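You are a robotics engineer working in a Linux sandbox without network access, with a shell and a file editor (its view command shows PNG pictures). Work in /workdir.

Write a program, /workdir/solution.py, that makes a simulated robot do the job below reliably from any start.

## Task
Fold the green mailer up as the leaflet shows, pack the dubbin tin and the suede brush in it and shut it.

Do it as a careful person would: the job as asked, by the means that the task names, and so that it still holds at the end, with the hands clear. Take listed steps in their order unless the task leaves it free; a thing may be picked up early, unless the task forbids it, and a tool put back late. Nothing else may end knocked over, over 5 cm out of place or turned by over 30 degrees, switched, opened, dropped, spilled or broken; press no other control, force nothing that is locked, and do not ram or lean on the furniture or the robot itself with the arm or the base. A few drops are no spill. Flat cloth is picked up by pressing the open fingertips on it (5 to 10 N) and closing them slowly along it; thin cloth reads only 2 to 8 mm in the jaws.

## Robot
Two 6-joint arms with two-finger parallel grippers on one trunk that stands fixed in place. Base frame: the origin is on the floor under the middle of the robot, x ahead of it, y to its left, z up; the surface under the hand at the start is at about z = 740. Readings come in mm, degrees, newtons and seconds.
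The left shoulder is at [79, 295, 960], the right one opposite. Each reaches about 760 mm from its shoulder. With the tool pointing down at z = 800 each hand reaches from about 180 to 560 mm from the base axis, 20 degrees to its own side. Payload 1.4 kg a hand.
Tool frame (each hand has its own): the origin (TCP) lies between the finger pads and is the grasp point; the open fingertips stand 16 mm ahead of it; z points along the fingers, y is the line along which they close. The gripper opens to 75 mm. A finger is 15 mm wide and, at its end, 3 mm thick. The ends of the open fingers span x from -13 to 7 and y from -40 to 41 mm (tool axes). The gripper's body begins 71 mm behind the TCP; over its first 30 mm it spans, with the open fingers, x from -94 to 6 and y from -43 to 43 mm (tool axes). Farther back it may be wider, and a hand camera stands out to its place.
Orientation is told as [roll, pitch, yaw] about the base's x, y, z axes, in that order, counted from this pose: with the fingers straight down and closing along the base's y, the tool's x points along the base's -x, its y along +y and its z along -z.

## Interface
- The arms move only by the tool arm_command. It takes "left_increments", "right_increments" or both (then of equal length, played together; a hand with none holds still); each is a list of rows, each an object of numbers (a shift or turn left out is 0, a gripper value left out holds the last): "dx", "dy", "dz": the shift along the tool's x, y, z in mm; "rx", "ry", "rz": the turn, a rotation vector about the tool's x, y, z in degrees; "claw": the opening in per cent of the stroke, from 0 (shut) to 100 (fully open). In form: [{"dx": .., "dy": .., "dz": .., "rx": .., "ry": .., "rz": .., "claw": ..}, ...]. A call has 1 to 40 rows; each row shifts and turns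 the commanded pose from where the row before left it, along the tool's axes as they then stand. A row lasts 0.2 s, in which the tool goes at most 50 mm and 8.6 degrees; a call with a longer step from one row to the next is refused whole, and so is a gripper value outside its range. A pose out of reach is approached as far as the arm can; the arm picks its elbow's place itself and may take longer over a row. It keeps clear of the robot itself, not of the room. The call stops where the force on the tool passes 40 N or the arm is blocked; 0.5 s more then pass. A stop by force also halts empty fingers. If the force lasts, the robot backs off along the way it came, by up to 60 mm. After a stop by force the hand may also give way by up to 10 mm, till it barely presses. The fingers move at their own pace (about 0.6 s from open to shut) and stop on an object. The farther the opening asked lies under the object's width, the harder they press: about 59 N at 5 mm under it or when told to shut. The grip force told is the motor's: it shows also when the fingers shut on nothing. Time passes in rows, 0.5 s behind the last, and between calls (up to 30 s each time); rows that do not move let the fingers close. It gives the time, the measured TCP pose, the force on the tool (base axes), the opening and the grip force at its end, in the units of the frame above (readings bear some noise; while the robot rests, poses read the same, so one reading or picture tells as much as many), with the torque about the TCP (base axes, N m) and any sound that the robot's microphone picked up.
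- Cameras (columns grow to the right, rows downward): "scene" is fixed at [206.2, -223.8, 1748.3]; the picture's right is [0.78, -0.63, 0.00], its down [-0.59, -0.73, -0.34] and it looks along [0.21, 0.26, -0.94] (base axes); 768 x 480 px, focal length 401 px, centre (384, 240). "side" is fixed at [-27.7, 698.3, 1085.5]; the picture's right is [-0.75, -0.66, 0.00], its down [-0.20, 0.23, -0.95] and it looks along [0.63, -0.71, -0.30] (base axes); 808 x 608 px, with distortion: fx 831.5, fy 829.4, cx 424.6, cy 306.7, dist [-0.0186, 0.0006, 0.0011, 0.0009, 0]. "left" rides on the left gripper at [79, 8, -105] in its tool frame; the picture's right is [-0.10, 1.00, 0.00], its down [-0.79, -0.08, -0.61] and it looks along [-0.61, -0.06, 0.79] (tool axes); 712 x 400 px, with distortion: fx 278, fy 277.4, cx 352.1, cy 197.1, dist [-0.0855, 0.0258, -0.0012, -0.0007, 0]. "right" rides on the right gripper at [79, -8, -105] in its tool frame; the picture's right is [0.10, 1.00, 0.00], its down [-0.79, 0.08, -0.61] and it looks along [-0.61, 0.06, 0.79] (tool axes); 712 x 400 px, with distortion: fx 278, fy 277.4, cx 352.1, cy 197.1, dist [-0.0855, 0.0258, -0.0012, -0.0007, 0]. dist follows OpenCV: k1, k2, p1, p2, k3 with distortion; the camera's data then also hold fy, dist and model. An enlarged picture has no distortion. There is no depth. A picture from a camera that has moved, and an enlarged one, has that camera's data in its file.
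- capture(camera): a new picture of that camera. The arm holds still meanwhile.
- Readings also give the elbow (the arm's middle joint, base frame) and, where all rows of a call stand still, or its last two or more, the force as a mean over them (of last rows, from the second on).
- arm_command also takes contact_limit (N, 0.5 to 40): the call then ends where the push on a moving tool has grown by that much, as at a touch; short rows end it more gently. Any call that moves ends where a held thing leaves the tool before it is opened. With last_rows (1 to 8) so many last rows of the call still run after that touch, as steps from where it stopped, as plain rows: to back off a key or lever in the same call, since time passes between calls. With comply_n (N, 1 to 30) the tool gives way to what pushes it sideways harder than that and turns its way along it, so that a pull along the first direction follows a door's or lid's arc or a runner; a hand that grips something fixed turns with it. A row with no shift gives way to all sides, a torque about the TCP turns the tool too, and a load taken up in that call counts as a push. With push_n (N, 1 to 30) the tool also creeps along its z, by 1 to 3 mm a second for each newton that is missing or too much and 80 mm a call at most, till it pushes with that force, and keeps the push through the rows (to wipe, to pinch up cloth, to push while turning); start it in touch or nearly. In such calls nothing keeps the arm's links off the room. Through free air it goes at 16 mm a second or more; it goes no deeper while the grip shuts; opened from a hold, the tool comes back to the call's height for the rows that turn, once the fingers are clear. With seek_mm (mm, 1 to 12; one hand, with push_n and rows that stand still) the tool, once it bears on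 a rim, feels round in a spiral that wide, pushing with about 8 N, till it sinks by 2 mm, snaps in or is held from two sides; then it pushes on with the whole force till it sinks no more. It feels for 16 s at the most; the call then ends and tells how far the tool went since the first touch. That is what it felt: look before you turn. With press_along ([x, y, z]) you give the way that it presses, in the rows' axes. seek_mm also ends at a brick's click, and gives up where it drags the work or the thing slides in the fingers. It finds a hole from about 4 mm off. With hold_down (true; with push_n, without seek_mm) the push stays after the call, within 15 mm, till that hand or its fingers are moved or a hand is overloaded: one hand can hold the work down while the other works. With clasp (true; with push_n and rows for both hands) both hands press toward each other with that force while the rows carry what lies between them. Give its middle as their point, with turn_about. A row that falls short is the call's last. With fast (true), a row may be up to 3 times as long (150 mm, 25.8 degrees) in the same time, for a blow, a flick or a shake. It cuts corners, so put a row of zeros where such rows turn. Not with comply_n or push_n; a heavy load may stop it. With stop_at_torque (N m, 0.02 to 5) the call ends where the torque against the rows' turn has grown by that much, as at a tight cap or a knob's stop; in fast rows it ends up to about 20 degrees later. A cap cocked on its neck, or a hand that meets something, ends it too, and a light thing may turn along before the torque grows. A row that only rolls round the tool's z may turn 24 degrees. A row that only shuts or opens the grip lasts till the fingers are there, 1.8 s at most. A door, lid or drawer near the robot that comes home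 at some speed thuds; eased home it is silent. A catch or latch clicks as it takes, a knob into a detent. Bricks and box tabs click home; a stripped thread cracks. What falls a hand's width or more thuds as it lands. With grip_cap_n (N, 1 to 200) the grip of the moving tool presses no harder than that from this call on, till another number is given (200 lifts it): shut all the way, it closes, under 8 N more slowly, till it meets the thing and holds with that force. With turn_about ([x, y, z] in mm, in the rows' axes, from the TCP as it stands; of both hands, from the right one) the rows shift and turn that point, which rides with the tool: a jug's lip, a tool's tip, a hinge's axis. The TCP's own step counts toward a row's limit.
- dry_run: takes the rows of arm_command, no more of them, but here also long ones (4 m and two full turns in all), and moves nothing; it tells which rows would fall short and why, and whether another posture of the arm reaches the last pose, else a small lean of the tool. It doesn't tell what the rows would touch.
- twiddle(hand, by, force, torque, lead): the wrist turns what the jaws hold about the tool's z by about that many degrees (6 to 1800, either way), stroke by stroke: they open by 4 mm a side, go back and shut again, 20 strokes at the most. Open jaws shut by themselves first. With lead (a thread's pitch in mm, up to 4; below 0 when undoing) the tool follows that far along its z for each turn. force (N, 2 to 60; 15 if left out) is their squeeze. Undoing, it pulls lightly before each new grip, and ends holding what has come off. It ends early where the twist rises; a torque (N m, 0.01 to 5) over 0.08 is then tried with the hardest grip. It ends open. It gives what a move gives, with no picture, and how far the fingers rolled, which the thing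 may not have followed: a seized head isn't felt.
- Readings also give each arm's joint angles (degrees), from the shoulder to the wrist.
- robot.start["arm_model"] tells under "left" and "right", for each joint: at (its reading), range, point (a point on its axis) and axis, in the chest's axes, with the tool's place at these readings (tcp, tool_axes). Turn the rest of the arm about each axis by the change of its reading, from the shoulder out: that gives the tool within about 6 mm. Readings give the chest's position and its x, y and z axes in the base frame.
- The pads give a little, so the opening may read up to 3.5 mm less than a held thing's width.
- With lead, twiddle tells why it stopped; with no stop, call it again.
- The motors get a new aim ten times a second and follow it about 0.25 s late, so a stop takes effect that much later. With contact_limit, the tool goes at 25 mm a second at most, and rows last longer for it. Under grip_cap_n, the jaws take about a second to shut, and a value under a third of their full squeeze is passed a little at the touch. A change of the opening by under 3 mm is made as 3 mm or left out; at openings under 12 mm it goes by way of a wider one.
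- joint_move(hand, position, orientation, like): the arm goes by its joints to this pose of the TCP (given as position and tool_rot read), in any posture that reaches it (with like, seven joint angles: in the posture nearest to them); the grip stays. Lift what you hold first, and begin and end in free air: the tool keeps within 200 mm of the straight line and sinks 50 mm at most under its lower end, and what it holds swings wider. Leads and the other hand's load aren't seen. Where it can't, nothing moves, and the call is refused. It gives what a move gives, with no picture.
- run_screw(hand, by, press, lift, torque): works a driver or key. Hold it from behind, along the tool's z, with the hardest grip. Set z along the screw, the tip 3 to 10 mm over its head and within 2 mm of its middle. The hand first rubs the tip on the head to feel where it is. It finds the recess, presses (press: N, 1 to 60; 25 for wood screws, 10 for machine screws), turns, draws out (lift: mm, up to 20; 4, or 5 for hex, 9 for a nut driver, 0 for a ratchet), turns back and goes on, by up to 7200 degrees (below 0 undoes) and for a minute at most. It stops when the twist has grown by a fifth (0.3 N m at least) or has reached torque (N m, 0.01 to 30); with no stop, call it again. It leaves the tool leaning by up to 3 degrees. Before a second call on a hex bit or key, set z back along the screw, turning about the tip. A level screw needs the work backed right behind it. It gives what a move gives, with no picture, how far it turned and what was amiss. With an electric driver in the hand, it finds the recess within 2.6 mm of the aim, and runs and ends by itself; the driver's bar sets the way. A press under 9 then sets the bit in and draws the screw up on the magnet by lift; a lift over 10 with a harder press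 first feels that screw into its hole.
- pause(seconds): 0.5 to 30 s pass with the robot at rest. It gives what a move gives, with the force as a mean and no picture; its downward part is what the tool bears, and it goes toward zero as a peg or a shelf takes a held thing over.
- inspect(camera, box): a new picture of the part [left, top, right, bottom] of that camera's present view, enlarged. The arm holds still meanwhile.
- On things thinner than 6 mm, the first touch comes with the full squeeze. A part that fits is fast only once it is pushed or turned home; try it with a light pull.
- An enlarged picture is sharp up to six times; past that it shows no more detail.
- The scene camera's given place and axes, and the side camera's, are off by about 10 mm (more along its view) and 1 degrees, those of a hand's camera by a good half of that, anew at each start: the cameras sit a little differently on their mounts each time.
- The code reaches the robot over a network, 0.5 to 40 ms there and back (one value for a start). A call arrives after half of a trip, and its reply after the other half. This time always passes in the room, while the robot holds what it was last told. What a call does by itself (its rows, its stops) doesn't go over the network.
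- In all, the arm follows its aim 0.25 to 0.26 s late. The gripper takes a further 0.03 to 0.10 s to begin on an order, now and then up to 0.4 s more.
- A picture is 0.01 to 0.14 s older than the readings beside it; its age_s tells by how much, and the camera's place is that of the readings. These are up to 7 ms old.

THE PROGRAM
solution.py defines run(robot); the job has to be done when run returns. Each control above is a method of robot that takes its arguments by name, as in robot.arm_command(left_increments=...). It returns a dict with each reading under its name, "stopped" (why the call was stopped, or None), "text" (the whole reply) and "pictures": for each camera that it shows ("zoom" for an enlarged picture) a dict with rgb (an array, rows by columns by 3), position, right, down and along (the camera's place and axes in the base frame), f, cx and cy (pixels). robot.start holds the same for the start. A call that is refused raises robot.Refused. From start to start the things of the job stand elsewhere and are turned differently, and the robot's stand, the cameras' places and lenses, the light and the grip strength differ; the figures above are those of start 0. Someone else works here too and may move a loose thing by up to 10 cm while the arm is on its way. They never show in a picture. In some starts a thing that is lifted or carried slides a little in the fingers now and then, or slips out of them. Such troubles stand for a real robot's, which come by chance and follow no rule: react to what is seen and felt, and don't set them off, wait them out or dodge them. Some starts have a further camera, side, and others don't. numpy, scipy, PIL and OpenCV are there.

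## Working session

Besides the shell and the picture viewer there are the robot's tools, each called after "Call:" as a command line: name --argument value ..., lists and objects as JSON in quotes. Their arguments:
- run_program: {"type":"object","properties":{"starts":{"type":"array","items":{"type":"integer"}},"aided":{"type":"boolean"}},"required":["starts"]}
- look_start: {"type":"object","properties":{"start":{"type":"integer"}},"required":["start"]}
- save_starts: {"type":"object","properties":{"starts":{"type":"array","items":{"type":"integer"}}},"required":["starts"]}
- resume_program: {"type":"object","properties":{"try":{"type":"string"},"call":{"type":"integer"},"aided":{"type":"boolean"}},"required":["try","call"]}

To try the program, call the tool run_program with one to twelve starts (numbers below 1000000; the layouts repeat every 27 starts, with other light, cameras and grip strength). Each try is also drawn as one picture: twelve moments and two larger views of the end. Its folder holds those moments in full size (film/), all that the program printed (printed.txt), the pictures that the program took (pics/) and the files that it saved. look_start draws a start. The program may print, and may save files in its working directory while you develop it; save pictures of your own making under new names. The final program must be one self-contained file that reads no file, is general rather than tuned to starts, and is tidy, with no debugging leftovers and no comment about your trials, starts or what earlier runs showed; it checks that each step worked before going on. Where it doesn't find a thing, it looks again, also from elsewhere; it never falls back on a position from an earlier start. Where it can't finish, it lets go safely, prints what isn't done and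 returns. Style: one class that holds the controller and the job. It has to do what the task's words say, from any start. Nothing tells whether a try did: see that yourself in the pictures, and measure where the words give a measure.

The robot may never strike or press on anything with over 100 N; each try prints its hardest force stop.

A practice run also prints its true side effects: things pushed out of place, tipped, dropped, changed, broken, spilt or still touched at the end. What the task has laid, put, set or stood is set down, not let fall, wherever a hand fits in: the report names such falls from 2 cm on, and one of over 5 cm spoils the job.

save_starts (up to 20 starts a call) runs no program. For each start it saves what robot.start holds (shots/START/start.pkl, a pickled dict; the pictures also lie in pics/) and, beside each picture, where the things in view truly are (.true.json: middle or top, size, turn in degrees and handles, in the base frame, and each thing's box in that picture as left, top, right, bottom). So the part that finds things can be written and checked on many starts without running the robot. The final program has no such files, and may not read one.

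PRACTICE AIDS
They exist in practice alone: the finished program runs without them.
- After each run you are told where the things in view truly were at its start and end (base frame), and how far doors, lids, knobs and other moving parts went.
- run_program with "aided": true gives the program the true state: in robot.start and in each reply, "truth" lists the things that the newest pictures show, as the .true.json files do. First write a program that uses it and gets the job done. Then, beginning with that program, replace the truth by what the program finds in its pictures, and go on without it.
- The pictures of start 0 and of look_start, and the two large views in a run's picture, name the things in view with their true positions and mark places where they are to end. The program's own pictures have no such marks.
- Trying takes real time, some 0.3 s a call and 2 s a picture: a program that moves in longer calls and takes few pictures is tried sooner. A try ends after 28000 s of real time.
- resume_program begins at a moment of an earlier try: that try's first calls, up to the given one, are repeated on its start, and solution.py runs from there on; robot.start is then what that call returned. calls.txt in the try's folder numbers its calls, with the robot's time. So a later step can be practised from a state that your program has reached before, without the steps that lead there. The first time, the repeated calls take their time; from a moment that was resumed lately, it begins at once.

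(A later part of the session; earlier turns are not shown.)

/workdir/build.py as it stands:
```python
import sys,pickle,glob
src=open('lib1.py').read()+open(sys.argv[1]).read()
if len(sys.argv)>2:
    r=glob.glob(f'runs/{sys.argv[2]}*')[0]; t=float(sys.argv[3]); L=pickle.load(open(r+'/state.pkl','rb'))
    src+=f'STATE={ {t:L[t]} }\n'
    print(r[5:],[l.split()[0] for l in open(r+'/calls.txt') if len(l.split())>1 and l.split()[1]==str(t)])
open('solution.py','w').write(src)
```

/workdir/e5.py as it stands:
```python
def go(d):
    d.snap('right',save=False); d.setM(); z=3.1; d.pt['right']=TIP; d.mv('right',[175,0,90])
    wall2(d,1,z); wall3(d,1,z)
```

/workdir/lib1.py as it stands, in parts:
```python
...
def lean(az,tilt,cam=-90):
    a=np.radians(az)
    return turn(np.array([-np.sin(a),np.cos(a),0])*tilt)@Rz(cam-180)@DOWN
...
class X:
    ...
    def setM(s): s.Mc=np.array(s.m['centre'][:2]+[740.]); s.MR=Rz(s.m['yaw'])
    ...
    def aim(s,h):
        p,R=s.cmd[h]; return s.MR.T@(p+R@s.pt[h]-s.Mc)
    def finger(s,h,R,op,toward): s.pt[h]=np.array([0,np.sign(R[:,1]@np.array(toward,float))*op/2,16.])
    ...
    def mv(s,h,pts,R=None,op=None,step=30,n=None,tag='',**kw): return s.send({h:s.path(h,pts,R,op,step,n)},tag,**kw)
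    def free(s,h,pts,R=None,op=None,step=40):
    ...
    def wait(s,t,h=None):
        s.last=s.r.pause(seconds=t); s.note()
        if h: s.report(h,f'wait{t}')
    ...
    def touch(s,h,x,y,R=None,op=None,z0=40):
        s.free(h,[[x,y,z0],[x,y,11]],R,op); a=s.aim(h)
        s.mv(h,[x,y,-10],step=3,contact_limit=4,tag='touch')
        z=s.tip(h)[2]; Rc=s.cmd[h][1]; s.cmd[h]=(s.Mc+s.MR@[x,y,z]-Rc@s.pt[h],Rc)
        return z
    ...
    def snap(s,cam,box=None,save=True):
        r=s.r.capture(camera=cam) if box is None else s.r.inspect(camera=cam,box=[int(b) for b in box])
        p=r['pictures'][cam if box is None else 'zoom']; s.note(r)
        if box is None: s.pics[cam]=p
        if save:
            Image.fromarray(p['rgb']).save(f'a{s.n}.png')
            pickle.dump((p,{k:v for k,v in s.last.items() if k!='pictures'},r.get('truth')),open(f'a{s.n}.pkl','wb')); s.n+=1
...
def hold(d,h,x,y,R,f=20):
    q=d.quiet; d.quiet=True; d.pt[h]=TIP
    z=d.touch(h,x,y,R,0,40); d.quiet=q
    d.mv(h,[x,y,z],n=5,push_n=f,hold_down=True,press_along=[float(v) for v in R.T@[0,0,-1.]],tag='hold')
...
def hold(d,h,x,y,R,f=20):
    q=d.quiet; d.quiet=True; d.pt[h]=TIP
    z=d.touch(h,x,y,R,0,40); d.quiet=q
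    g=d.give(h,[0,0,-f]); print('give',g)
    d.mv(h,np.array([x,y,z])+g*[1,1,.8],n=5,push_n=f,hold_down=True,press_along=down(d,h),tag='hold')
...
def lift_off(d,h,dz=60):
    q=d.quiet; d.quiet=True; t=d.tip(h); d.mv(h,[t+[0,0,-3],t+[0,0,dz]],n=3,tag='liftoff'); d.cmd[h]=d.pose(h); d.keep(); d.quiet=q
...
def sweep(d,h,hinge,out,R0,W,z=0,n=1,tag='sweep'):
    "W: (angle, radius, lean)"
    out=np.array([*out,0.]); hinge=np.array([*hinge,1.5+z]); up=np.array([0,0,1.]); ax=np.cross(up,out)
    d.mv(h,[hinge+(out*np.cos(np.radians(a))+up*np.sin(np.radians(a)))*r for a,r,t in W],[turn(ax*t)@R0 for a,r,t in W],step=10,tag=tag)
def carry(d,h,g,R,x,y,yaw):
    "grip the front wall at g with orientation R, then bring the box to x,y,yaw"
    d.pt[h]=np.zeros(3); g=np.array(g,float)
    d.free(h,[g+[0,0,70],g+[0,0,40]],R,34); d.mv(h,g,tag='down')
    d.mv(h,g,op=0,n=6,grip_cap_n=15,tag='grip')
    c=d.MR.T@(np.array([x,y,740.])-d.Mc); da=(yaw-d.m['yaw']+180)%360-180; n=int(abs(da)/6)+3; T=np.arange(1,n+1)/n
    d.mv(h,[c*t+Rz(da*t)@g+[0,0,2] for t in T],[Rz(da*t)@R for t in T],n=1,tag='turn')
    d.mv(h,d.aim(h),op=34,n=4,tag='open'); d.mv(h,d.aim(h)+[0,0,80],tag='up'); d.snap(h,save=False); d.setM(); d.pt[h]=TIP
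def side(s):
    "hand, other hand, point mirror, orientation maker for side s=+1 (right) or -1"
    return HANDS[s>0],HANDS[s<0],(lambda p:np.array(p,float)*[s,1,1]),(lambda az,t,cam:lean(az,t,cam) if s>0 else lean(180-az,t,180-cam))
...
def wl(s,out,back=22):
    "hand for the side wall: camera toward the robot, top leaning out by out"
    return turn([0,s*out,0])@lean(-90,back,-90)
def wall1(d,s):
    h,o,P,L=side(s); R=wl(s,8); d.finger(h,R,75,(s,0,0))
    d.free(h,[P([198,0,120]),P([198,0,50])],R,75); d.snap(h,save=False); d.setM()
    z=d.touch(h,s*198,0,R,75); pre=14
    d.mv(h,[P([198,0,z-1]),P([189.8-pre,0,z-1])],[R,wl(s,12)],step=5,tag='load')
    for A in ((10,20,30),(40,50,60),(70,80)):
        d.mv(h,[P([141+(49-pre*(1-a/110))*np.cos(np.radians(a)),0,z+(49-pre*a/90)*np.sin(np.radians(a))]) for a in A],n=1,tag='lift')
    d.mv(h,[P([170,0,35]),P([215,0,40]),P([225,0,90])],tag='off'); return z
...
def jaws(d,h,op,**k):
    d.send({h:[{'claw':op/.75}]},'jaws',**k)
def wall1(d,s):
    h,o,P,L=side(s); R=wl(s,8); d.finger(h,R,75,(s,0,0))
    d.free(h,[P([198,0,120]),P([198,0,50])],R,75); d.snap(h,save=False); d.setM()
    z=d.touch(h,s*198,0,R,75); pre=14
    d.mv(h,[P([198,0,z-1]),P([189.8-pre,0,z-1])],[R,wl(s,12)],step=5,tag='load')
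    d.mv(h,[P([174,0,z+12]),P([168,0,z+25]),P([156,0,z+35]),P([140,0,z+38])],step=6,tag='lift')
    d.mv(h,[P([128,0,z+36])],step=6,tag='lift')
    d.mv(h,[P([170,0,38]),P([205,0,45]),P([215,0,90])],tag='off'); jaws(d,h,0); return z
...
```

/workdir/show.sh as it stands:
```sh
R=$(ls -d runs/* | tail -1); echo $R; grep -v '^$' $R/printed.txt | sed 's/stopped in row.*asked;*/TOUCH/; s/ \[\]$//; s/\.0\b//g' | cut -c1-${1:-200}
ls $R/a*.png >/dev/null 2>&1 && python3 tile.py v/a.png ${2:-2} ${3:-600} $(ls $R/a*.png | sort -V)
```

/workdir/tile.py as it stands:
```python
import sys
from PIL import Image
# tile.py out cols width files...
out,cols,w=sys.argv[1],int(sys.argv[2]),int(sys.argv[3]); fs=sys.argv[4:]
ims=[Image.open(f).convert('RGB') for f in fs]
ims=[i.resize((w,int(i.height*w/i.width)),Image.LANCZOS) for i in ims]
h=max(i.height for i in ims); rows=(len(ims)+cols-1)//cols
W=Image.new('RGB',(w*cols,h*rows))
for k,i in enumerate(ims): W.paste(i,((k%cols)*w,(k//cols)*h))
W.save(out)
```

Call:
resume_program --try "043_start1" --call 152 --aided true

```text
start 1: the program ran to its end; ended at 289 s after 32 calls; force stops 3, the hardest at 47 N; side effects: care box is still touched; picture: runs/044_start1/film.png
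truly, at the start (base frame, mm): green mailer middle [440.0, 87.0, 741.0], turned -177.0 degrees; dubbin tin middle [496.0, 318.0, 750.0], turned -97.0 degrees; green mailer inside top [440.0, 83.0, 743.0], turned -177.0 degrees; suede brush middle [582.0, -161.0, 752.0], turned -90.0 degrees; boot stud middle [458.0, -550.0, 870.0], turned -90.0 degrees; scrap tray middle [410.0, -415.0, 752.0], turned -90.0 degrees; worn stud middle [502.0, -550.0, 866.0], turned -90.0 degrees; green mailer tuck flap middle [453.0, -140.0, 741.0], turned to -0.0 degrees (shut 90.0, open 0.0); green mailer right lid wing middle [355.0, -74.0, 741.0], turned to 0.0 degrees (shut 90.0, open 0.0); green mailer right front ear middle [328.0, 157.0, 741.0], turned to -0.0 degrees (shut 90.0, open 0.0); green mailer lid middle [449.0, -67.0, 741.0], turned to -0.0 degrees (shut 90.0, open 0.0)
truly, at the end (base frame, mm): green mailer middle [439.0, 0.0, 741.0], turned -88.0 degrees; dubbin tin middle [496.0, 318.0, 750.0], turned -97.0 degrees; green mailer inside top [443.0, 0.0, 743.0], turned -88.0 degrees; suede brush middle [582.0, -161.0, 752.0], turned -90.0 degrees; green mailer right inner wall middle [443.0, -96.0, 802.0], turned to 30.1 degrees (shut 90.0, open 0.0); green mailer left outer wall middle [434.0, 113.0, 742.0], turned to 0.6 degrees (shut 90.0, open 0.0); green mailer front wall middle [383.0, -3.0, 766.0], turned to 84.5 degrees (shut 90.0, open 0.0); green mailer left front ear middle [377.0, 105.0, 764.0], turned to -4.3 degrees (shut 90.0, open 0.0); green mailer left back ear middle [493.0, 110.0, 764.0], turned to -1.2 degrees (shut 90.0, open 0.0); green mailer back wall middle [497.0, 2.0, 766.0], turned to 78.7 degrees (shut 90.0, open 0.0); green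 mailer right wall top middle [444.0, -116.0, 784.0], turned to 58.6 degrees (shut 90.0, open 0.0); green mailer left wall top middle [433.0, 140.0, 742.0], turned to -0.0 degrees (shut 90.0, open 0.0); green mailer right front ear middle [410.0, -86.0, 767.0], turned to 92.5 degrees (shut 90.0, open 0.0); green mailer right lid wing middle [519.0, -92.0, 841.0], turned to -0.0 degrees (shut 90.0, open 0.0); green mailer right outer wall middle [443.0, -103.0, 761.0], turned to 53.8 degrees (shut 90.0, open 0.0); green mailer right back ear middle [478.0, -85.0, 769.0], turned to 85.4 degrees (shut 90.0, open 0.0)
truly, parts that move: green mailer tuck flap turns from 90 (shut) to 0 (open) degrees: -0 at the start, -0 to -0 on the way, -0 at the end; green mailer right lid wing turns from 90 (shut) to 0 (open) degrees: 0 at the start, 0 to 0 on the way, -0 at the end; green mailer right front ear turns from 90 (shut) to 0 (open) degrees: -0 at the start, -0 to 148.1 on the way, 92.5 at the end; green mailer lid turns from 90 (shut) to 0 (open) degrees: -0 at the start, -2.5 to -0 on the way, -2.5 at the end; green mailer left outer wall turns from 90 (shut) to 0 (open) degrees: 0.7 at the start, 0.6 to 0.7 on the way, 0.6 at the end; green mailer left front ear turns from 90 (shut) to 0 (open) degrees: -4.3 at the start, -4.3 to -4.3 on the way, -4.3 at the end; green mailer front wall turns from 90 (shut) to 0 (open) degrees: 71.7 at the start, 71.7 to 84.9 on the way, 84.5 at the end; green mailer left back ear turns from 90 (shut) to 0 (open) degrees: -1.2 at the start, -1.2 to -1.2 on the way, -1.2 at the end
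```

```bash
cd /workdir; sh show.sh 200 3 450
```

```text
runs/044_start1
restored
[243.7]  r at 172 4 87.4 e(3 -4 3) F(-0 0 -1) op75 | F=72 B=73 lfe=-4 rfe=92 lbe=-1 rbe=82 LO=1 RT=62 RI=7 M=(436,0,741,-89,0)  other -4 -3 21
[246] jaws r at 172 1 87.2 e(3 -1 3) F(-1 1 -0) op44 |   other -3 -3 21
[247.8] down r at 141 -2 21.6 e(1 2 1) F(0 1 1) op44 |   other -3 -3 22
[252] grip r at 139 -0 20.7 e(3 0 2) F(-1 -2 0) op3 | RO=1 RT=68 RI=9  other -3 -2 21
[253.3] up r at 128 2 45.2 e(4 -2 2) F(1 -1 -3) op3 | RO=29 RT=56 RI=4 M=(436,0,741,-88,0)  other -4 -3 21
[254.6] up r at 103 4 63.9 e(5 -4 1) F(2 -2 -4) op3 | RO=63 RT=40 RI=2 M=(438,-1,742,-87,0)  other -2 -3 20
[255.7] up r at 87 3 67.9 e(-8 -3 2) F(4 -2 -3) op3 | rbe=85 RO=78 RT=35 RI=1  right hand out of reach, approached as far as the arm can: row 3 (row  the right forearm leant on something, up to 5 N ot
[263.2] jaws r at 87 5 69.4 e(-0 -2 -1) F(1 1 1) op30 | rbe=82 RO=52 RT=59 RI=5 M=(439,-1,741,-88,0) stopped i the left forearm leant on something, up to 10 N stops so far: 1, the hardest at 40 N
[264.9] rel r at 90 1 124.6 e(1 -1 3) F(1 0 -2) op30 | RT=60 RI=6  stops so far: 1, the hardest at 40 N other -1 1 4
[265.9] jaws r at 91 -2 125.8 e(0 2 2) F(-2 2 0) op62 |   stops so far: 1, the hardest at 40 N
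[267]  r at 182 -4 116 e(-2 4 4) F(0 3 0) op62 | RO=43 lid=-2  stops so far: 1, the hardest at 40 N other -1 0 4
[271.9] a r at 113 -1 74.1 e(-1 1 -0) F(2 -3 0) op62 | RO=61 RT=73 RI=7  stops so far: 1, the hardest at 40 N other -1 0 5
[273.3] b r at 96 -4 62.8 e(-2 4 -1) F(2 -2 3) op62 | rbe=90 RO=70 RT=86 RI=9  stops so far: 1, the hardest at 40 N other -1 0 5
[274.4] c r at 81 -3 51.1 e(7 3 -5) F(1 -2 10) op62 | F=78 B=79 rfe=133 rbe=131 RO=88 RT=79 RI=16  stops so far: 1, the hardest at 40 N other -0 1 4
[275.5] d r at 72 -3 46 e(15 3 -10) F(2 -6 19) op51 | F=84 B=84 rfe=148 rbe=145 RO=94 RT=75 RI=21  stops so far: 1, the hardest at 40 N
[276.6] e r at 69 -5 39.7 e(17 5 -14) F(3 -7 30) op40 | RT=71 RI=27  stops so far: 1, the hardest at 40 N
[277.8] f r at 65 -4 45.2 e(20 4 -26) F(4 -4 15) op40 | rfe=147 rbe=144 RT=66 RI=34 stopped i stops so far: 2, the hardest at 41 N other -2 -0 4
[279.6] pinch r at 68 -3 43.7 e(17 3 -26) F(3 -2 12) op46 | F=85 B=85 RO=93 RT=65 RI=35 M=(439,-1,741,-87,0) stopped i stops so far: 3, the hardest at 47 N
[282.3] wait2 r at 66 -4 44.1 e(3 0 -0) F(3 -1 14) op39 | rfe=146 rbe=143 RT=62 RI=39  stops so far: 3, the hardest at 47 N
[287.9] jaws r at 67 -3 43.9 e(1 0 -0) F(2 -1 14) op36 | B=83 rfe=143 rbe=138 RT=45 RI=61 M=(439,-1,741,-88,0)  stops so far: 3, the hardest at 47 N
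[289.1] up r at 69 -5 103.1 e(-1 1 11) F(1 -0 -2) op31 | F=84 B=79 rfe=92 rbe=85 RO=54 RT=59 RI=30 M=(439,0,741,-88,0)  stops so far: 3, the hardest at 47 N
END F=84 B=79 lfe=-4 rfe=92 lbe=-1 rbe=85 LO=1 RO=54 RT=59 RI=30 lid=-2 M=(439,0,741,-88,0)
```

View /workdir/v/a.png

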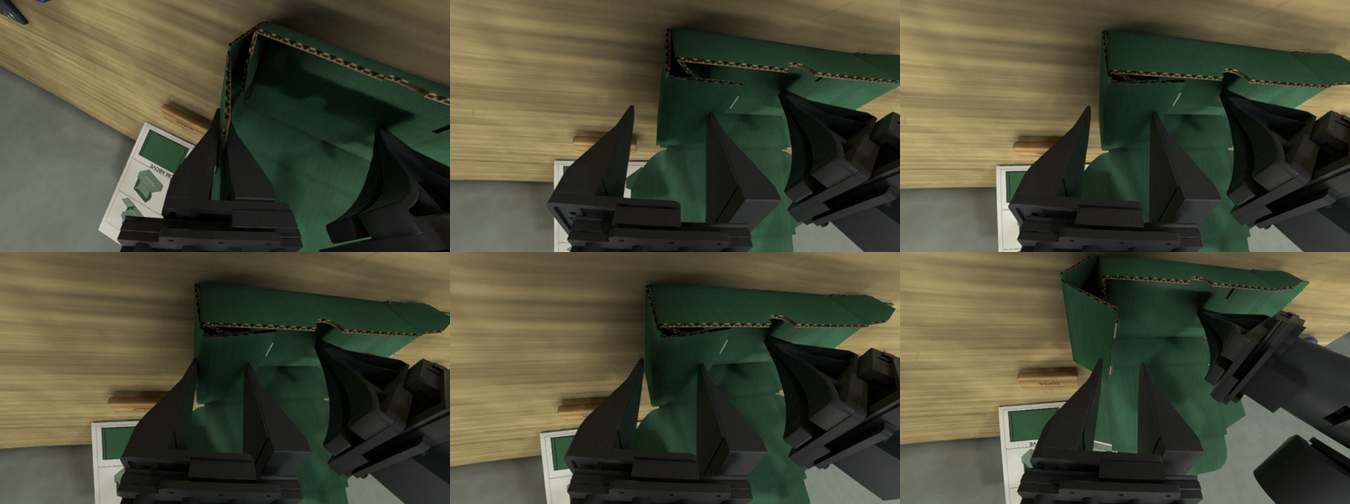

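```bash
cd /workdir
cat >> lib1.py <<'E'
def wall2(d,s,z):
    h,o,P,L=side(s); d.pt[h]=TIP; e=lambda a:np.array([np.cos(np.radians(a)),0,np.sin(np.radians(a))])
    W=lambda a,b,r=20:P(np.array([88.2,0,z])+49.1*e(a)+r*e(b))
    jaws(d,h,44); d.free(h,[W(0,76,85),W(0,76,55)],wl(s,14)); d.mv(h,W(0,76),tag='down')
    d.mv(h,W(0,76),op=0,n=6,grip_cap_n=10,tag='grip')
    for A in (((15,78),(30,82)),((45,86),(60,90),(76,94))):
        d.mv(h,[W(a,b) for a,b in A],[wl(s,90-b) for a,b in A],step=8,tag='up')
    d.wait(5); jaws(d,h,30)
    d.mv(h,[W(70,94,45),W(60,90,70)],wl(s,0),tag='rel'); d.mv(h,P([180,0,100]),wl(s,20),48)
def wall3(d,s,z):
    h,o,P,L=side(s)
    def go(x,z,t,op,tag,**k):
        R=wl(s,t); d.finger(h,R,op,(s,0,0)); d.mv(h,P([x,0,z]),R,op,step=8,tag=tag,**k)
    go(195,60,38,48,'pre'); go(185,38,38,48,'pre'); go(118,38,38,48,'a'); go(87,38,38,48,'b'); d.snap(h)
    go(89,31,22,44,'c'); go(91,28,9,38,'d'); d.snap(h); go(91,22,2,28,'e'); d.snap(h)
    d.pt[h]=TIP; d.mv(h,P([85,0,19]),op=0,n=6,grip_cap_n=25,tag='pinch'); d.snap(h); d.wait(2,h)
    jaws(d,h,30); d.mv(h,d.aim(h)+[0,0,70],tag='up'); d.snap(h)
E
python3 build.py e5.py 043 242.7
```

```text
043_start1 ['152']
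```

Call:
resume_program --try "043_start1" --call 152 --aided true

```text
start 1: the program ran to its end; ended at 282 s after 28 calls; force stops 0; side effects: care box is still touched; picture: runs/045_start1/film.png
truly, at the start (base frame, mm): green mailer middle [440.0, 87.0, 741.0], turned -177.0 degrees; dubbin tin middle [496.0, 318.0, 750.0], turned -97.0 degrees; green mailer inside top [440.0, 83.0, 743.0], turned -177.0 degrees; suede brush middle [582.0, -161.0, 752.0], turned -90.0 degrees; boot stud middle [458.0, -550.0, 870.0], turned -90.0 degrees; scrap tray middle [410.0, -415.0, 752.0], turned -90.0 degrees; worn stud middle [502.0, -550.0, 866.0], turned -90.0 degrees; green mailer tuck flap middle [453.0, -140.0, 741.0], turned to -0.0 degrees (shut 90.0, open 0.0); green mailer right lid wing middle [355.0, -74.0, 741.0], turned to 0.0 degrees (shut 90.0, open 0.0); green mailer right front ear middle [328.0, 157.0, 741.0], turned to -0.0 degrees (shut 90.0, open 0.0); green mailer lid middle [449.0, -67.0, 741.0], turned to -0.0 degrees (shut 90.0, open 0.0)
truly, at the end (base frame, mm): green mailer middle [437.0, -1.0, 741.0], turned -88.0 degrees; dubbin tin middle [496.0, 318.0, 750.0], turned -97.0 degrees; green mailer inside top [441.0, -1.0, 743.0], turned -88.0 degrees; suede brush middle [582.0, -161.0, 752.0], turned -90.0 degrees; green mailer right inner wall middle [440.0, -96.0, 795.0], turned to 62.8 degrees (shut 90.0, open 0.0); green mailer left outer wall middle [433.0, 112.0, 742.0], turned to 0.7 degrees (shut 90.0, open 0.0); green mailer right wall top middle [441.0, -119.0, 783.0], turned to 46.2 degrees (shut 90.0, open 0.0); green mailer right front ear middle [402.0, -89.0, 770.0], turned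 to 87.0 degrees (shut 90.0, open 0.0); green mailer right outer wall middle [441.0, -105.0, 761.0], turned to 51.3 degrees (shut 90.0, open 0.0); green mailer left front ear middle [371.0, 105.0, 763.0], turned to -4.3 degrees (shut 90.0, open 0.0); green mailer front wall middle [376.0, -3.0, 765.0], turned to 73.3 degrees (shut 90.0, open 0.0); green mailer right back ear middle [478.0, -88.0, 770.0], turned to 82.0 degrees (shut 90.0, open 0.0); green mailer left back ear middle [493.0, 109.0, 764.0], turned to -1.2 degrees (shut 90.0, open 0.0); green mailer back wall middle [497.0, 1.0, 765.0], turned to 73.5 degrees (shut 90.0, open 0.0); green mailer left wall top middle [432.0, 140.0, 742.0], turned to -0.0 degrees (shut 90.0, open 0.0); green mailer right lid wing middle [525.0, -92.0, 839.0], turned to -0.0 degrees (shut 90.0, open 0.0)
truly, parts that move: green mailer tuck flap turns from 90 (shut) to 0 (open) degrees: -0 at the start, -0 to -0 on the way, -0 at the end; green mailer right lid wing turns from 90 (shut) to 0 (open) degrees: 0 at the start, 0 to 0 on the way, -0 at the end; green mailer right front ear turns from 90 (shut) to 0 (open) degrees: -0 at the start, -0 to 119.8 on the way, 87 at the end; green mailer lid turns from 90 (shut) to 0 (open) degrees: -0 at the start, -2.5 to -0 on the way, -2.5 at the end; green mailer right inner wall turns from 90 (shut) to 0 (open) degrees: 6.6 at the start, -0.4 to 110.3 on the way, 62.8 at the end; green mailer left outer wall turns from 90 (shut) to 0 (open) degrees: 0.7 at the start, 0.7 to 0.7 on the way, 0.7 at the end; green mailer right wall top turns from 90 (shut) to 0 (open) degrees: 62.1 at the start, 27.1 to 80.9 on the way, 46.2 at the end; green mailer left front ear turns from 90 (shut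) to 0 (open) degrees: -4.3 at the start, -4.3 to -4.3 on the way, -4.3 at the end
```

```bash
cd /workdir; sh show.sh 200 3 450
```

```text
runs/045_start1
restored
[243.7]  r at 172 4 86.9 e(3 -4 3) F(-0 0 -1) op75 | F=72 B=73 lfe=-4 rfe=92 lbe=-1 rbe=82 LO=1 RT=62 RI=7 M=(436,0,741,-89,0)  other -4 -3 21
[246] jaws r at 172 1 87 e(3 -1 3) F(-2 3 -0) op44 |   other -3 -3 21
[247.8] down r at 141 -2 21.5 e(1 2 1) F(1 0 0) op44 |   other -3 -2 22
[252] grip r at 139 1 21.8 e(3 -1 1) F(1 -1 1) op3 | RO=1 RT=69 RI=8  other -3 -2 22
[253.3] up r at 131 3 43.2 e(2 -3 4) F(-0 -1 -5) op3 | RO=25 RT=55 RI=4 M=(436,0,741,-88,0)  other -3 -2 21
[255] up r at 98 4 68.3 e(0 -4 2) F(3 -2 -4) op3 | RO=70 RT=27 RI=0 M=(437,0,742,-88,0)  other -3 -2 20
[261.4] jaws r at 97 5 70.3 e(2 -5 0) F(1 -1 -0) op30 | RO=47 RT=52 RI=5 M=(437,0,741,-88,0)  other -4 -2 20
[262.6] rel r at 110 3 111.3 e(3 -3 4) F(-1 -0 -1) op30 | RO=38 RT=53  other -4 -2 21
[263.7]  r at 180 -4 95.8 e(-0 4 4) F(-1 2 -1) op48 | lid=-2  other -4 -3 24
[265.2] pre r at 196 -2 57.1 e(-1 2 3) F(-0 1 0) op48 |   other -4 -3 21
[266.5] pre r at 183 -1 37.7 e(2 1 0) F(-0 1 1) op48 |   other -4 -2 22
[268.9] a r at 116 -2 37.1 e(2 2 1) F(2 -1 2) op48 | RO=66 RT=81 RI=8  other -3 -2 21
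[270.2] b r at 89 -0 36.9 e(-2 0 1) F(4 -3 3) op48 | rfe=103 rbe=101 RO=86 RT=74 RI=9  other -3 -3 20
[271.5] c r at 83 1 34.9 e(6 -1 -4) F(4 -4 9) op45 | F=74 B=75 rfe=120 rbe=120 RO=96 RT=61 RI=31  other -3 -3 20
[273.1] d r at 84 3 35.6 e(7 -3 -8) F(2 -1 4) op37 | F=72 B=73 rfe=108 rbe=108 RO=95 RT=35 RI=83 stopped i other -5 -3 23
[274.4] e r at 83 3 29.2 e(8 -3 -7) F(2 -5 14) op31 | F=71 B=72 rfe=97 rbe=97 RO=92 RT=33 RI=103  other -4 -3 21
[276.9] pinch r at 76 4 28.9 e(9 -4 -10) F(-0 -5 23) op28 | F=72 rfe=89 rbe=89 RO=89 RI=109  other -3 -2 21
[279.6] wait2 r at 76 5 28.8 e(9 -5 -10) F(-1 -5 22) op27 | F=73 B=73 RT=34 RI=110  other -4 -2 21
[280.8] jaws r at 74 6 24.7 e(11 -6 -6) F(-2 -1 9) op31 | RT=35 RI=108 M=(437,-1,741,-88,0)  other -3 -3 21
[282.1] up r at 84 -2 82.4 e(1 2 7) F(-0 -1 -3) op30 | B=74 rfe=87 rbe=82 RO=51 RT=46 RI=63 stopped i other -1 -1 19
END F=73 B=74 lfe=-4 rfe=87 lbe=-1 rbe=82 LO=1 RO=51 RT=46 RI=63 lid=-2 M=(437,-1,741,-88,0)
```

View /workdir/v/a.png

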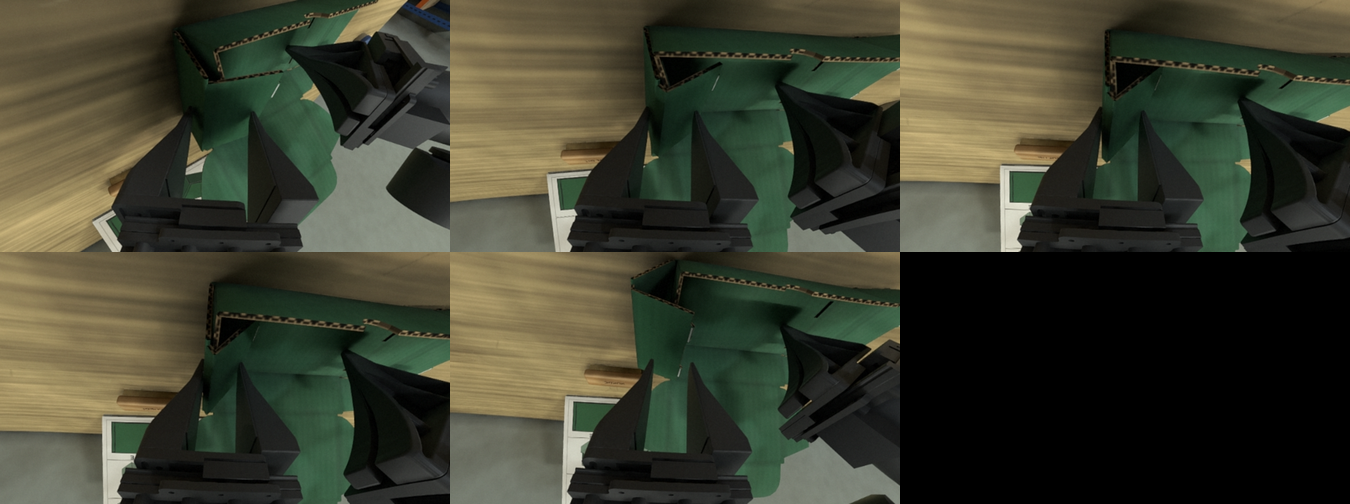

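```bash
cd /workdir
cat > e5.py <<'E'
def go(d):
    d.snap('right',save=False); d.setM(); lift_off(d,'left',70); h='left'; o='right'; R0=lean(0,0,0); U=lean(-90,50,0)
    d.free(h,[[25,-100,80],[25,-120,50]],U,0); z=d.touch(h,25,-115,U,0)
    d.free(o,[[0,60,200],[0,20,120]],lean(90,25,0),0); hold(d,o,0,22,lean(90,25,0),14); d.snap(h,save=False); d.setM()
    sweep(d,h,(25,-53.5),(0,-1),R0,[(0,55,50),(0,42,50),(15,39,50),(30,36,50),(50,35,48),(70,36,45),(90,37,42),(110,38,38),(130,39,33),(150,40,28),(165,41,28)],z)
    for f in (9,15,22,30):
        d.mv(h,d.aim(h),n=8,push_n=f,tag=f'push{f}')
    d.snap(h); d.wait(10,h); b=d.aim(h)
    d.mv(h,[b+[0,-20,20],b+[0,-60,30],[0,-120,100]],tag='rel')
E
python3 build.py e5.py 032 61.1
```

```text
032_start1 ['45', '46']
```

Call:
resume_program --try "032_start1" --call 46 --aided true

```text
start 1: the program ran to its end; ended at 104 s after 22 calls; force stops 0; side effects: care box is still touched; picture: runs/046_start1/film.png
truly, at the start (base frame, mm): green mailer middle [440.0, 87.0, 741.0], turned -177.0 degrees; dubbin tin middle [496.0, 318.0, 750.0], turned -97.0 degrees; green mailer inside top [440.0, 83.0, 743.0], turned -177.0 degrees; suede brush middle [582.0, -161.0, 752.0], turned -90.0 degrees; boot stud middle [458.0, -550.0, 870.0], turned -90.0 degrees; scrap tray middle [410.0, -415.0, 752.0], turned -90.0 degrees; worn stud middle [502.0, -550.0, 866.0], turned -90.0 degrees; green mailer tuck flap middle [453.0, -140.0, 741.0], turned to -0.0 degrees (shut 90.0, open 0.0); green mailer right lid wing middle [355.0, -74.0, 741.0], turned to 0.0 degrees (shut 90.0, open 0.0); green mailer right front ear middle [328.0, 157.0, 741.0], turned to -0.0 degrees (shut 90.0, open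 0.0); green mailer lid middle [449.0, -67.0, 741.0], turned to -0.0 degrees (shut 90.0, open 0.0)
truly, at the end (base frame, mm): green mailer middle [444.0, 68.0, 741.0], turned -177.0 degrees; dubbin tin middle [496.0, 318.0, 750.0], turned -97.0 degrees; green mailer inside top [444.0, 64.0, 743.0], turned -177.0 degrees; suede brush middle [582.0, -161.0, 752.0], turned -90.0 degrees; green mailer back wall middle [448.0, -5.0, 756.0], turned to 36.8 degrees (shut 90.0, open 0.0); green mailer front wall middle [441.0, 119.0, 766.0], turned to 96.6 degrees (shut 90.0, open 0.0); green mailer right outer wall middle [331.0, 62.0, 742.0], turned to 0.2 degrees (shut 90.0, open 0.0); green mailer lid middle [450.0, -47.0, 818.0], turned to 27.3 degrees (shut 90.0, open 0.0); green mailer right back ear middle [340.0, -10.0, 756.0], turned to 0.7 degrees (shut 90.0, open 0.0); green mailer left outer wall middle [557.0, 74.0, 742.0], turned to 0.2 degrees (shut 90.0, open 0.0); green mailer left back ear middle [556.0, 2.0, 755.0], turned to 0.0 degrees (shut 90.0, open 0.0); green mailer right front ear middle [339.0, 130.0, 766.0], turned to -45.2 degrees (shut 90.0, open 0.0); green mailer left front ear middle [541.0, 141.0, 766.0], turned to -45.2 degrees (shut 90.0, open 0.0); green mailer right wall top middle [303.0, 60.0, 742.0], turned to -0.0 degrees (shut 90.0, open 0.0); green mailer right lid wing middle [356.0, -53.0, 819.0], turned to -0.0 degrees (shut 90.0, open 0.0); green mailer left wall top middle [584.0, 76.0, 742.0], turned to -0.0 degrees (shut 90.0, open 0.0)
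truly, parts that move: green mailer tuck flap turns from 90 (shut) to 0 (open) degrees: -0 at the start, -6.2 to -0 on the way, -6.2 at the end; green mailer right lid wing turns from 90 (shut) to 0 (open) degrees: 0 at the start, 0 to 0 on the way, -0 at the end; green mailer right front ear turns from 90 (shut) to 0 (open) degrees: -0 at the start, -78.9 to -0 on the way, -45.2 at the end; green mailer lid turns from 90 (shut) to 0 (open) degrees: -0 at the start, -0 to 28.5 on the way, 27.3 at the end; green mailer back wall turns from 90 (shut) to 0 (open) degrees: 37.5 at the start, 36.8 to 37.5 on the way, 36.8 at the end; green mailer front wall turns from 90 (shut) to 0 (open) degrees: 10 at the start, 10 to 161.3 on the way, 96.6 at the end; green mailer left outer wall turns from 90 (shut) to 0 (open) degrees: 0.6 at the start, 0.2 to 0.6 on the way, 0.2 at the end; green mailer left back ear turns from 90 (shut) to 0 (open) degrees: 0 at the start, 0 to 0 on the way, 0 at the end
```

```bash
cd /workdir; sh show.sh 200 3 450
```

```text
runs/046_start1
restored
resync left [ 4.3 -4.9  4.8] [ 1.6 -0.   0.5]
[69.2] touch l at 26 -113 4.1 e(-1 -2 -14) F(-0 -0 -1) op0 | F=10 B=37 lid=27 tuck=-6 rbe=1 M=(444,68,741,-177,0) stopped i
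resync right [-6.6  2.2 -3.8] [-0.1  1.1 -0. ]
give [  5.4  13.5 -20.5]
[77.7] hold r at 2 22 2.7 e(3 14 -11) F(-3 5 19) op0 |  
[82.8] sweep l at 30 -23 23.3 e(-5 9 -7) F(-1 -13 18) op0 | F=143 lfe=-16 rfe=-16  other -3 3 16
[85] push9 l at 29 -23 23.5 e(-4 9 -7) F(-3 -5 9) op0 | F=146 lfe=-26 rfe=-26  other -2 4 15
[87.1] push15 l at 30 -21 21.5 e(-5 7 -5) F(1 -10 12) op0 | F=148 lfe=-32 rfe=-32  other -2 2 15
[89.2] push22 l at 30 -17 14.5 e(-5 3 2) F(1 -11 17) op0 | F=160 lfe=-76 rfe=-76  other -1 3 15
[91.3] push30 l at 30 -16 13 e(-5 3 3) F(-1 -17 25) op0 | F=161 lfe=-79 rfe=-79  other -2 3 15
[102] wait10 l at 30 -16 13.1 e(-5 2 3) F(-1 -16 25) op0 |   other -1 3 16
[103.8] rel l at -2 -111 83.1 e(2 -9 17) F(0 -0 -1) op0 | F=97 lfe=-45 rfe=-45  other -2 4 15
END F=97 B=37 lid=27 tuck=-6 lfe=-45 rfe=-45 rbe=1 M=(444,68,741,-177,0)
```

```bash
cd /workdir
cat >> lib1.py <<'E'
def ears(d,s):
    h,o,P,L=side(s); d.pt[h]=TIP; U=L(-15,58,-105); jaws(d,h,0)
    d.free(h,[P([170,-70,110]),P([130,-92,60]),P([118,-90,17])],U); d.snap(h,save=False); d.setM()
    d.mv(h,[P([116,-48,16]),P([104,-30,17])],step=10,tag='f1')
    d.mv(h,[P([84,-27,20])],step=10,tag='f2')
    d.mv(h,P([54,-36,21]),step=10,tag='f3'); d.wait(6)
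    d.mv(h,[P([90,-25,19]),P([135,-15,25])],step=20,tag='frel')
    d.free(h,[P([165,0,25]),P([170,100,20]),P([116,96,17])],L(-32,58,-122))
    d.mv(h,[P([114,52,16]),P([104,32,17])],step=10,tag='b1')
    d.mv(h,[P([84,28,20])],step=10,tag='b2')
    d.mv(h,P([55,35,21]),step=10,tag='b3'); d.wait(6)
    d.mv(h,[P([90,25,19]),P([135,10,30]),P([170,0,60])],step=20,tag='brel')
def nudge(d,s):
    h,o,P,L=side(s); d.pt[h]=TIP; jaws(d,h,0)
    d.free(h,[P([190,0,110]),P([190,95,60]),P([130,95,30]),P([68,85,28])],L(0,58,-90))
    d.mv(h,P([68,52,28]),step=6,tag='nB'); d.wait(2); d.mv(h,P([68,80,28]),step=3,tag='nB')
    d.mv(h,[P([130,95,30]),P([190,95,60]),P([190,0,110]),P([150,-95,90])],step=40)
    d.free(h,[P([80,-90,50]),P([55,-85,30])],L(-60,45,-120))
    d.mv(h,P([55,-52,30]),step=6,tag='nF'); d.wait(2); d.mv(h,P([55,-80,30]),step=3,tag='nF')
    d.mv(h,[P([80,-90,100]),P([180,-20,110])])
def pin(d,s):
    h,o,P,L=side(s); jaws(d,h,0); d.pt[h]=TIP
    d.free(h,[P([110,-10,130]),P([45,0,90])],L(-10,28,0)); hold(d,h,*P([42,0,0])[:2],L(-10,28,0),20)
def unpin(d,s):
    h,o,P,L=side(s); lift_off(d,h,80); d.free(h,P([190,-20,130]),L(-10,28,-45))
def wall3(d,s,z):
    h,o,P,L=side(s)
    def go(x,z,t,op,tag,**k):
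        R=wl(s,t); d.finger(h,R,op,(s,0,0)); d.mv(h,P([x,0,z]),R,op,step=8,tag=tag,**k)
    jaws(d,h,48); d.quiet=True; go(195,90,38,48,'pre'); go(195,60,38,48,'pre'); go(185,38,38,48,'pre'); d.quiet=False; go(118,38,38,48,'a'); go(87,38,38,48,'b')
    go(94,31,22,44,'c'); go(95,28,9,38,'d'); d.snap(h); go(93,22,2,28,'e'); d.snap(h)
    d.pt[h]=TIP; d.mv(h,P([85,0,19]),op=0,n=6,grip_cap_n=25,tag='pinch'); d.snap(h); d.wait(2,h)
    jaws(d,h,30); d.mv(h,d.aim(h)+[0,0,70],tag='up'); d.snap(h)
E
cat > e5.py <<'E'
def go(d):
    d.snap('right',save=False); d.setM(); lift_off(d,'left',70); h='left'; o='right'; R0=lean(0,0,0); U=lean(-90,50,0)
    d.free(h,[[25,-100,80],[25,-120,50]],U,0); z=d.touch(h,25,-115,U,0)
    d.free(o,[[0,60,200],[0,20,120]],lean(90,25,0),0); hold(d,o,0,20,lean(90,25,0),16); d.snap(h,save=False); d.setM()
    sweep(d,h,(25,-53.5),(0,-1),R0,[(0,55,50),(0,42,50),(15,39,50),(30,36,50),(50,35,48),(70,36,45),(90,37,42),(110,38,38),(130,39,33),(150,40,28),(165,41,28)],z)
    d.mv(h,d.aim(h),n=5,push_n=10,tag='push'); d.wait(8,h); b=d.aim(h)
    d.mv(h,[b+[0,-20,20],b+[0,-60,30],[0,-120,100]],tag='rel')
    lift_off(d,o,100); d.free(o,[[0,60,220],[0,230,220]]); U=lean(90,55,0); d.free(o,[[0,230,120],[0,170,40]],U)
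    d.free(h,[[0,-40,120],[0,-18,70]],lean(-90,20,0)); hold(d,h,0,-18,lean(-90,20,0),16)
    d.snap(o,save=False); d.setM()
    sweep(d,o,(0,53.5),(0,1),R0,[(12,70,55),(22,42,55),(40,36,52),(55,35,48),(70,36,45),(90,37,42),(110,38,38),(130,39,33),(150,40,28),(165,41,28)],z)
    d.mv(o,d.aim(o),n=8,push_n=16,tag='push'); d.wait(8,o); b=d.aim(o)
    d.mv(o,[b+[0,20,20],b+[0,70,25],[0,180,60]],lean(90,45,0),tag='rel')
    lift_off(d,'left',100); d.free('right',[[60,260,120],[120,330,200]],lean(90,10,0)); d.quiet=True
    carry(d,h,(0,-55,33),lean(-90,4,0),430,40,-135)
    d.free(h,[0,-80,170],lean(-90,4,-90)); d.free(h,[0,-80,150],lean(-90,4,180))
    carry(d,h,(0,-55,33),lean(-90,4,180),420,0,-90); d.quiet=False
    d.free('right',[250,0,200],lean(0,30,0))
    pin(d,-1); ears(d,1); unpin(d,-1); pin(d,1); ears(d,-1)
    z=wall1(d,-1); d.mv('left',[-175,0,90]); wall2(d,-1,z); nudge(d,-1); wall3(d,-1,z)
E
python3 build.py e5.py 032 61.1
```

```text
032_start1 ['45', '46']
```

Call:
resume_program --try "032_start1" --call 46 --aided true

```text
start 1: the program ran to its end; ended at 368 s after 170 calls; force stops 0; side effects: care box is still touched; picture: runs/047_start1/film.png
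truly, at the start (base frame, mm): green mailer middle [440.0, 87.0, 741.0], turned -177.0 degrees; dubbin tin middle [496.0, 318.0, 750.0], turned -97.0 degrees; green mailer inside top [440.0, 83.0, 743.0], turned -177.0 degrees; suede brush middle [582.0, -161.0, 752.0], turned -90.0 degrees; boot stud middle [458.0, -550.0, 870.0], turned -90.0 degrees; scrap tray middle [410.0, -415.0, 752.0], turned -90.0 degrees; worn stud middle [502.0, -550.0, 866.0], turned -90.0 degrees; green mailer tuck flap middle [453.0, -140.0, 741.0], turned to -0.0 degrees (shut 90.0, open 0.0); green mailer right lid wing middle [355.0, -74.0, 741.0], turned to 0.0 degrees (shut 90.0, open 0.0); green mailer right front ear middle [328.0, 157.0, 741.0], turned to -0.0 degrees (shut 90.0, open 0.0); green mailer lid middle [449.0, -67.0, 741.0], turned to -0.0 degrees (shut 90.0, open 0.0)
truly, at the end (base frame, mm): green mailer middle [434.0, -8.0, 741.0], turned -92.0 degrees; dubbin tin middle [496.0, 318.0, 750.0], turned -97.0 degrees; green mailer inside top [438.0, -8.0, 743.0], turned -92.0 degrees; suede brush middle [582.0, -161.0, 752.0], turned -90.0 degrees; green mailer right front ear middle [400.0, -91.0, 766.0], turned to 90.5 degrees (shut 90.0, open 0.0); green mailer right back ear middle [465.0, -95.0, 768.0], turned to 87.5 degrees (shut 90.0, open 0.0); green mailer left inner wall middle [437.0, 87.0, 796.0], turned to 49.0 degrees (shut 90.0, open 0.0); green mailer right outer wall middle [430.0, -120.0, 742.0], turned to 0.5 degrees (shut 90.0, open 0.0); green mailer left wall top middle [438.0, 110.0, 783.0], turned to 56.5 degrees (shut 90.0, open 0.0); green mailer left lid wing middle [506.0, 85.0, 843.0], turned to -0.8 degrees (shut 90.0, open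 0.0); green mailer front wall middle [379.0, -6.0, 766.0], turned to 87.0 degrees (shut 90.0, open 0.0); green mailer back wall middle [491.0, -9.0, 766.0], turned to 82.3 degrees (shut 90.0, open 0.0); green mailer left front ear middle [405.0, 79.0, 766.0], turned to 89.2 degrees (shut 90.0, open 0.0); green mailer left back ear middle [471.0, 78.0, 768.0], turned to 84.6 degrees (shut 90.0, open 0.0); green mailer right wall top middle [429.0, -148.0, 742.0], turned to -0.0 degrees (shut 90.0, open 0.0); green mailer left outer wall middle [438.0, 96.0, 761.0], turned to 51.7 degrees (shut 90.0, open 0.0)
truly, parts that move: green mailer tuck flap turns from 90 (shut) to 0 (open) degrees: -0 at the start, -6.3 to -0 on the way, -6.3 at the end; green mailer right lid wing turns from 90 (shut) to 0 (open) degrees: 0 at the start, 0 to 0 on the way, -0 at the end; green mailer right front ear turns from 90 (shut) to 0 (open) degrees: -0 at the start, -27.9 to 154.2 on the way, 90.5 at the end; green mailer lid turns from 90 (shut) to 0 (open) degrees: -0 at the start, -32.2 to 28.5 on the way, -1.1 at the end; green mailer back wall turns from 90 (shut) to 0 (open) degrees: 37.5 at the start, 36.7 to 140.7 on the way, 82.3 at the end; green mailer front wall turns from 90 (shut) to 0 (open) degrees: 10 at the start, 10 to 146.4 on the way, 87 at the end; green mailer left outer wall turns from 90 (shut) to 0 (open) degrees: 0.6 at the start, 0 to 90.6 on the way, 51.7 at the end; green mailer left back ear turns from 90 (shut) to 0 (open) degrees: 0 at the start, -12.9 to 144.5 on the way, 84.6 at the end
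```

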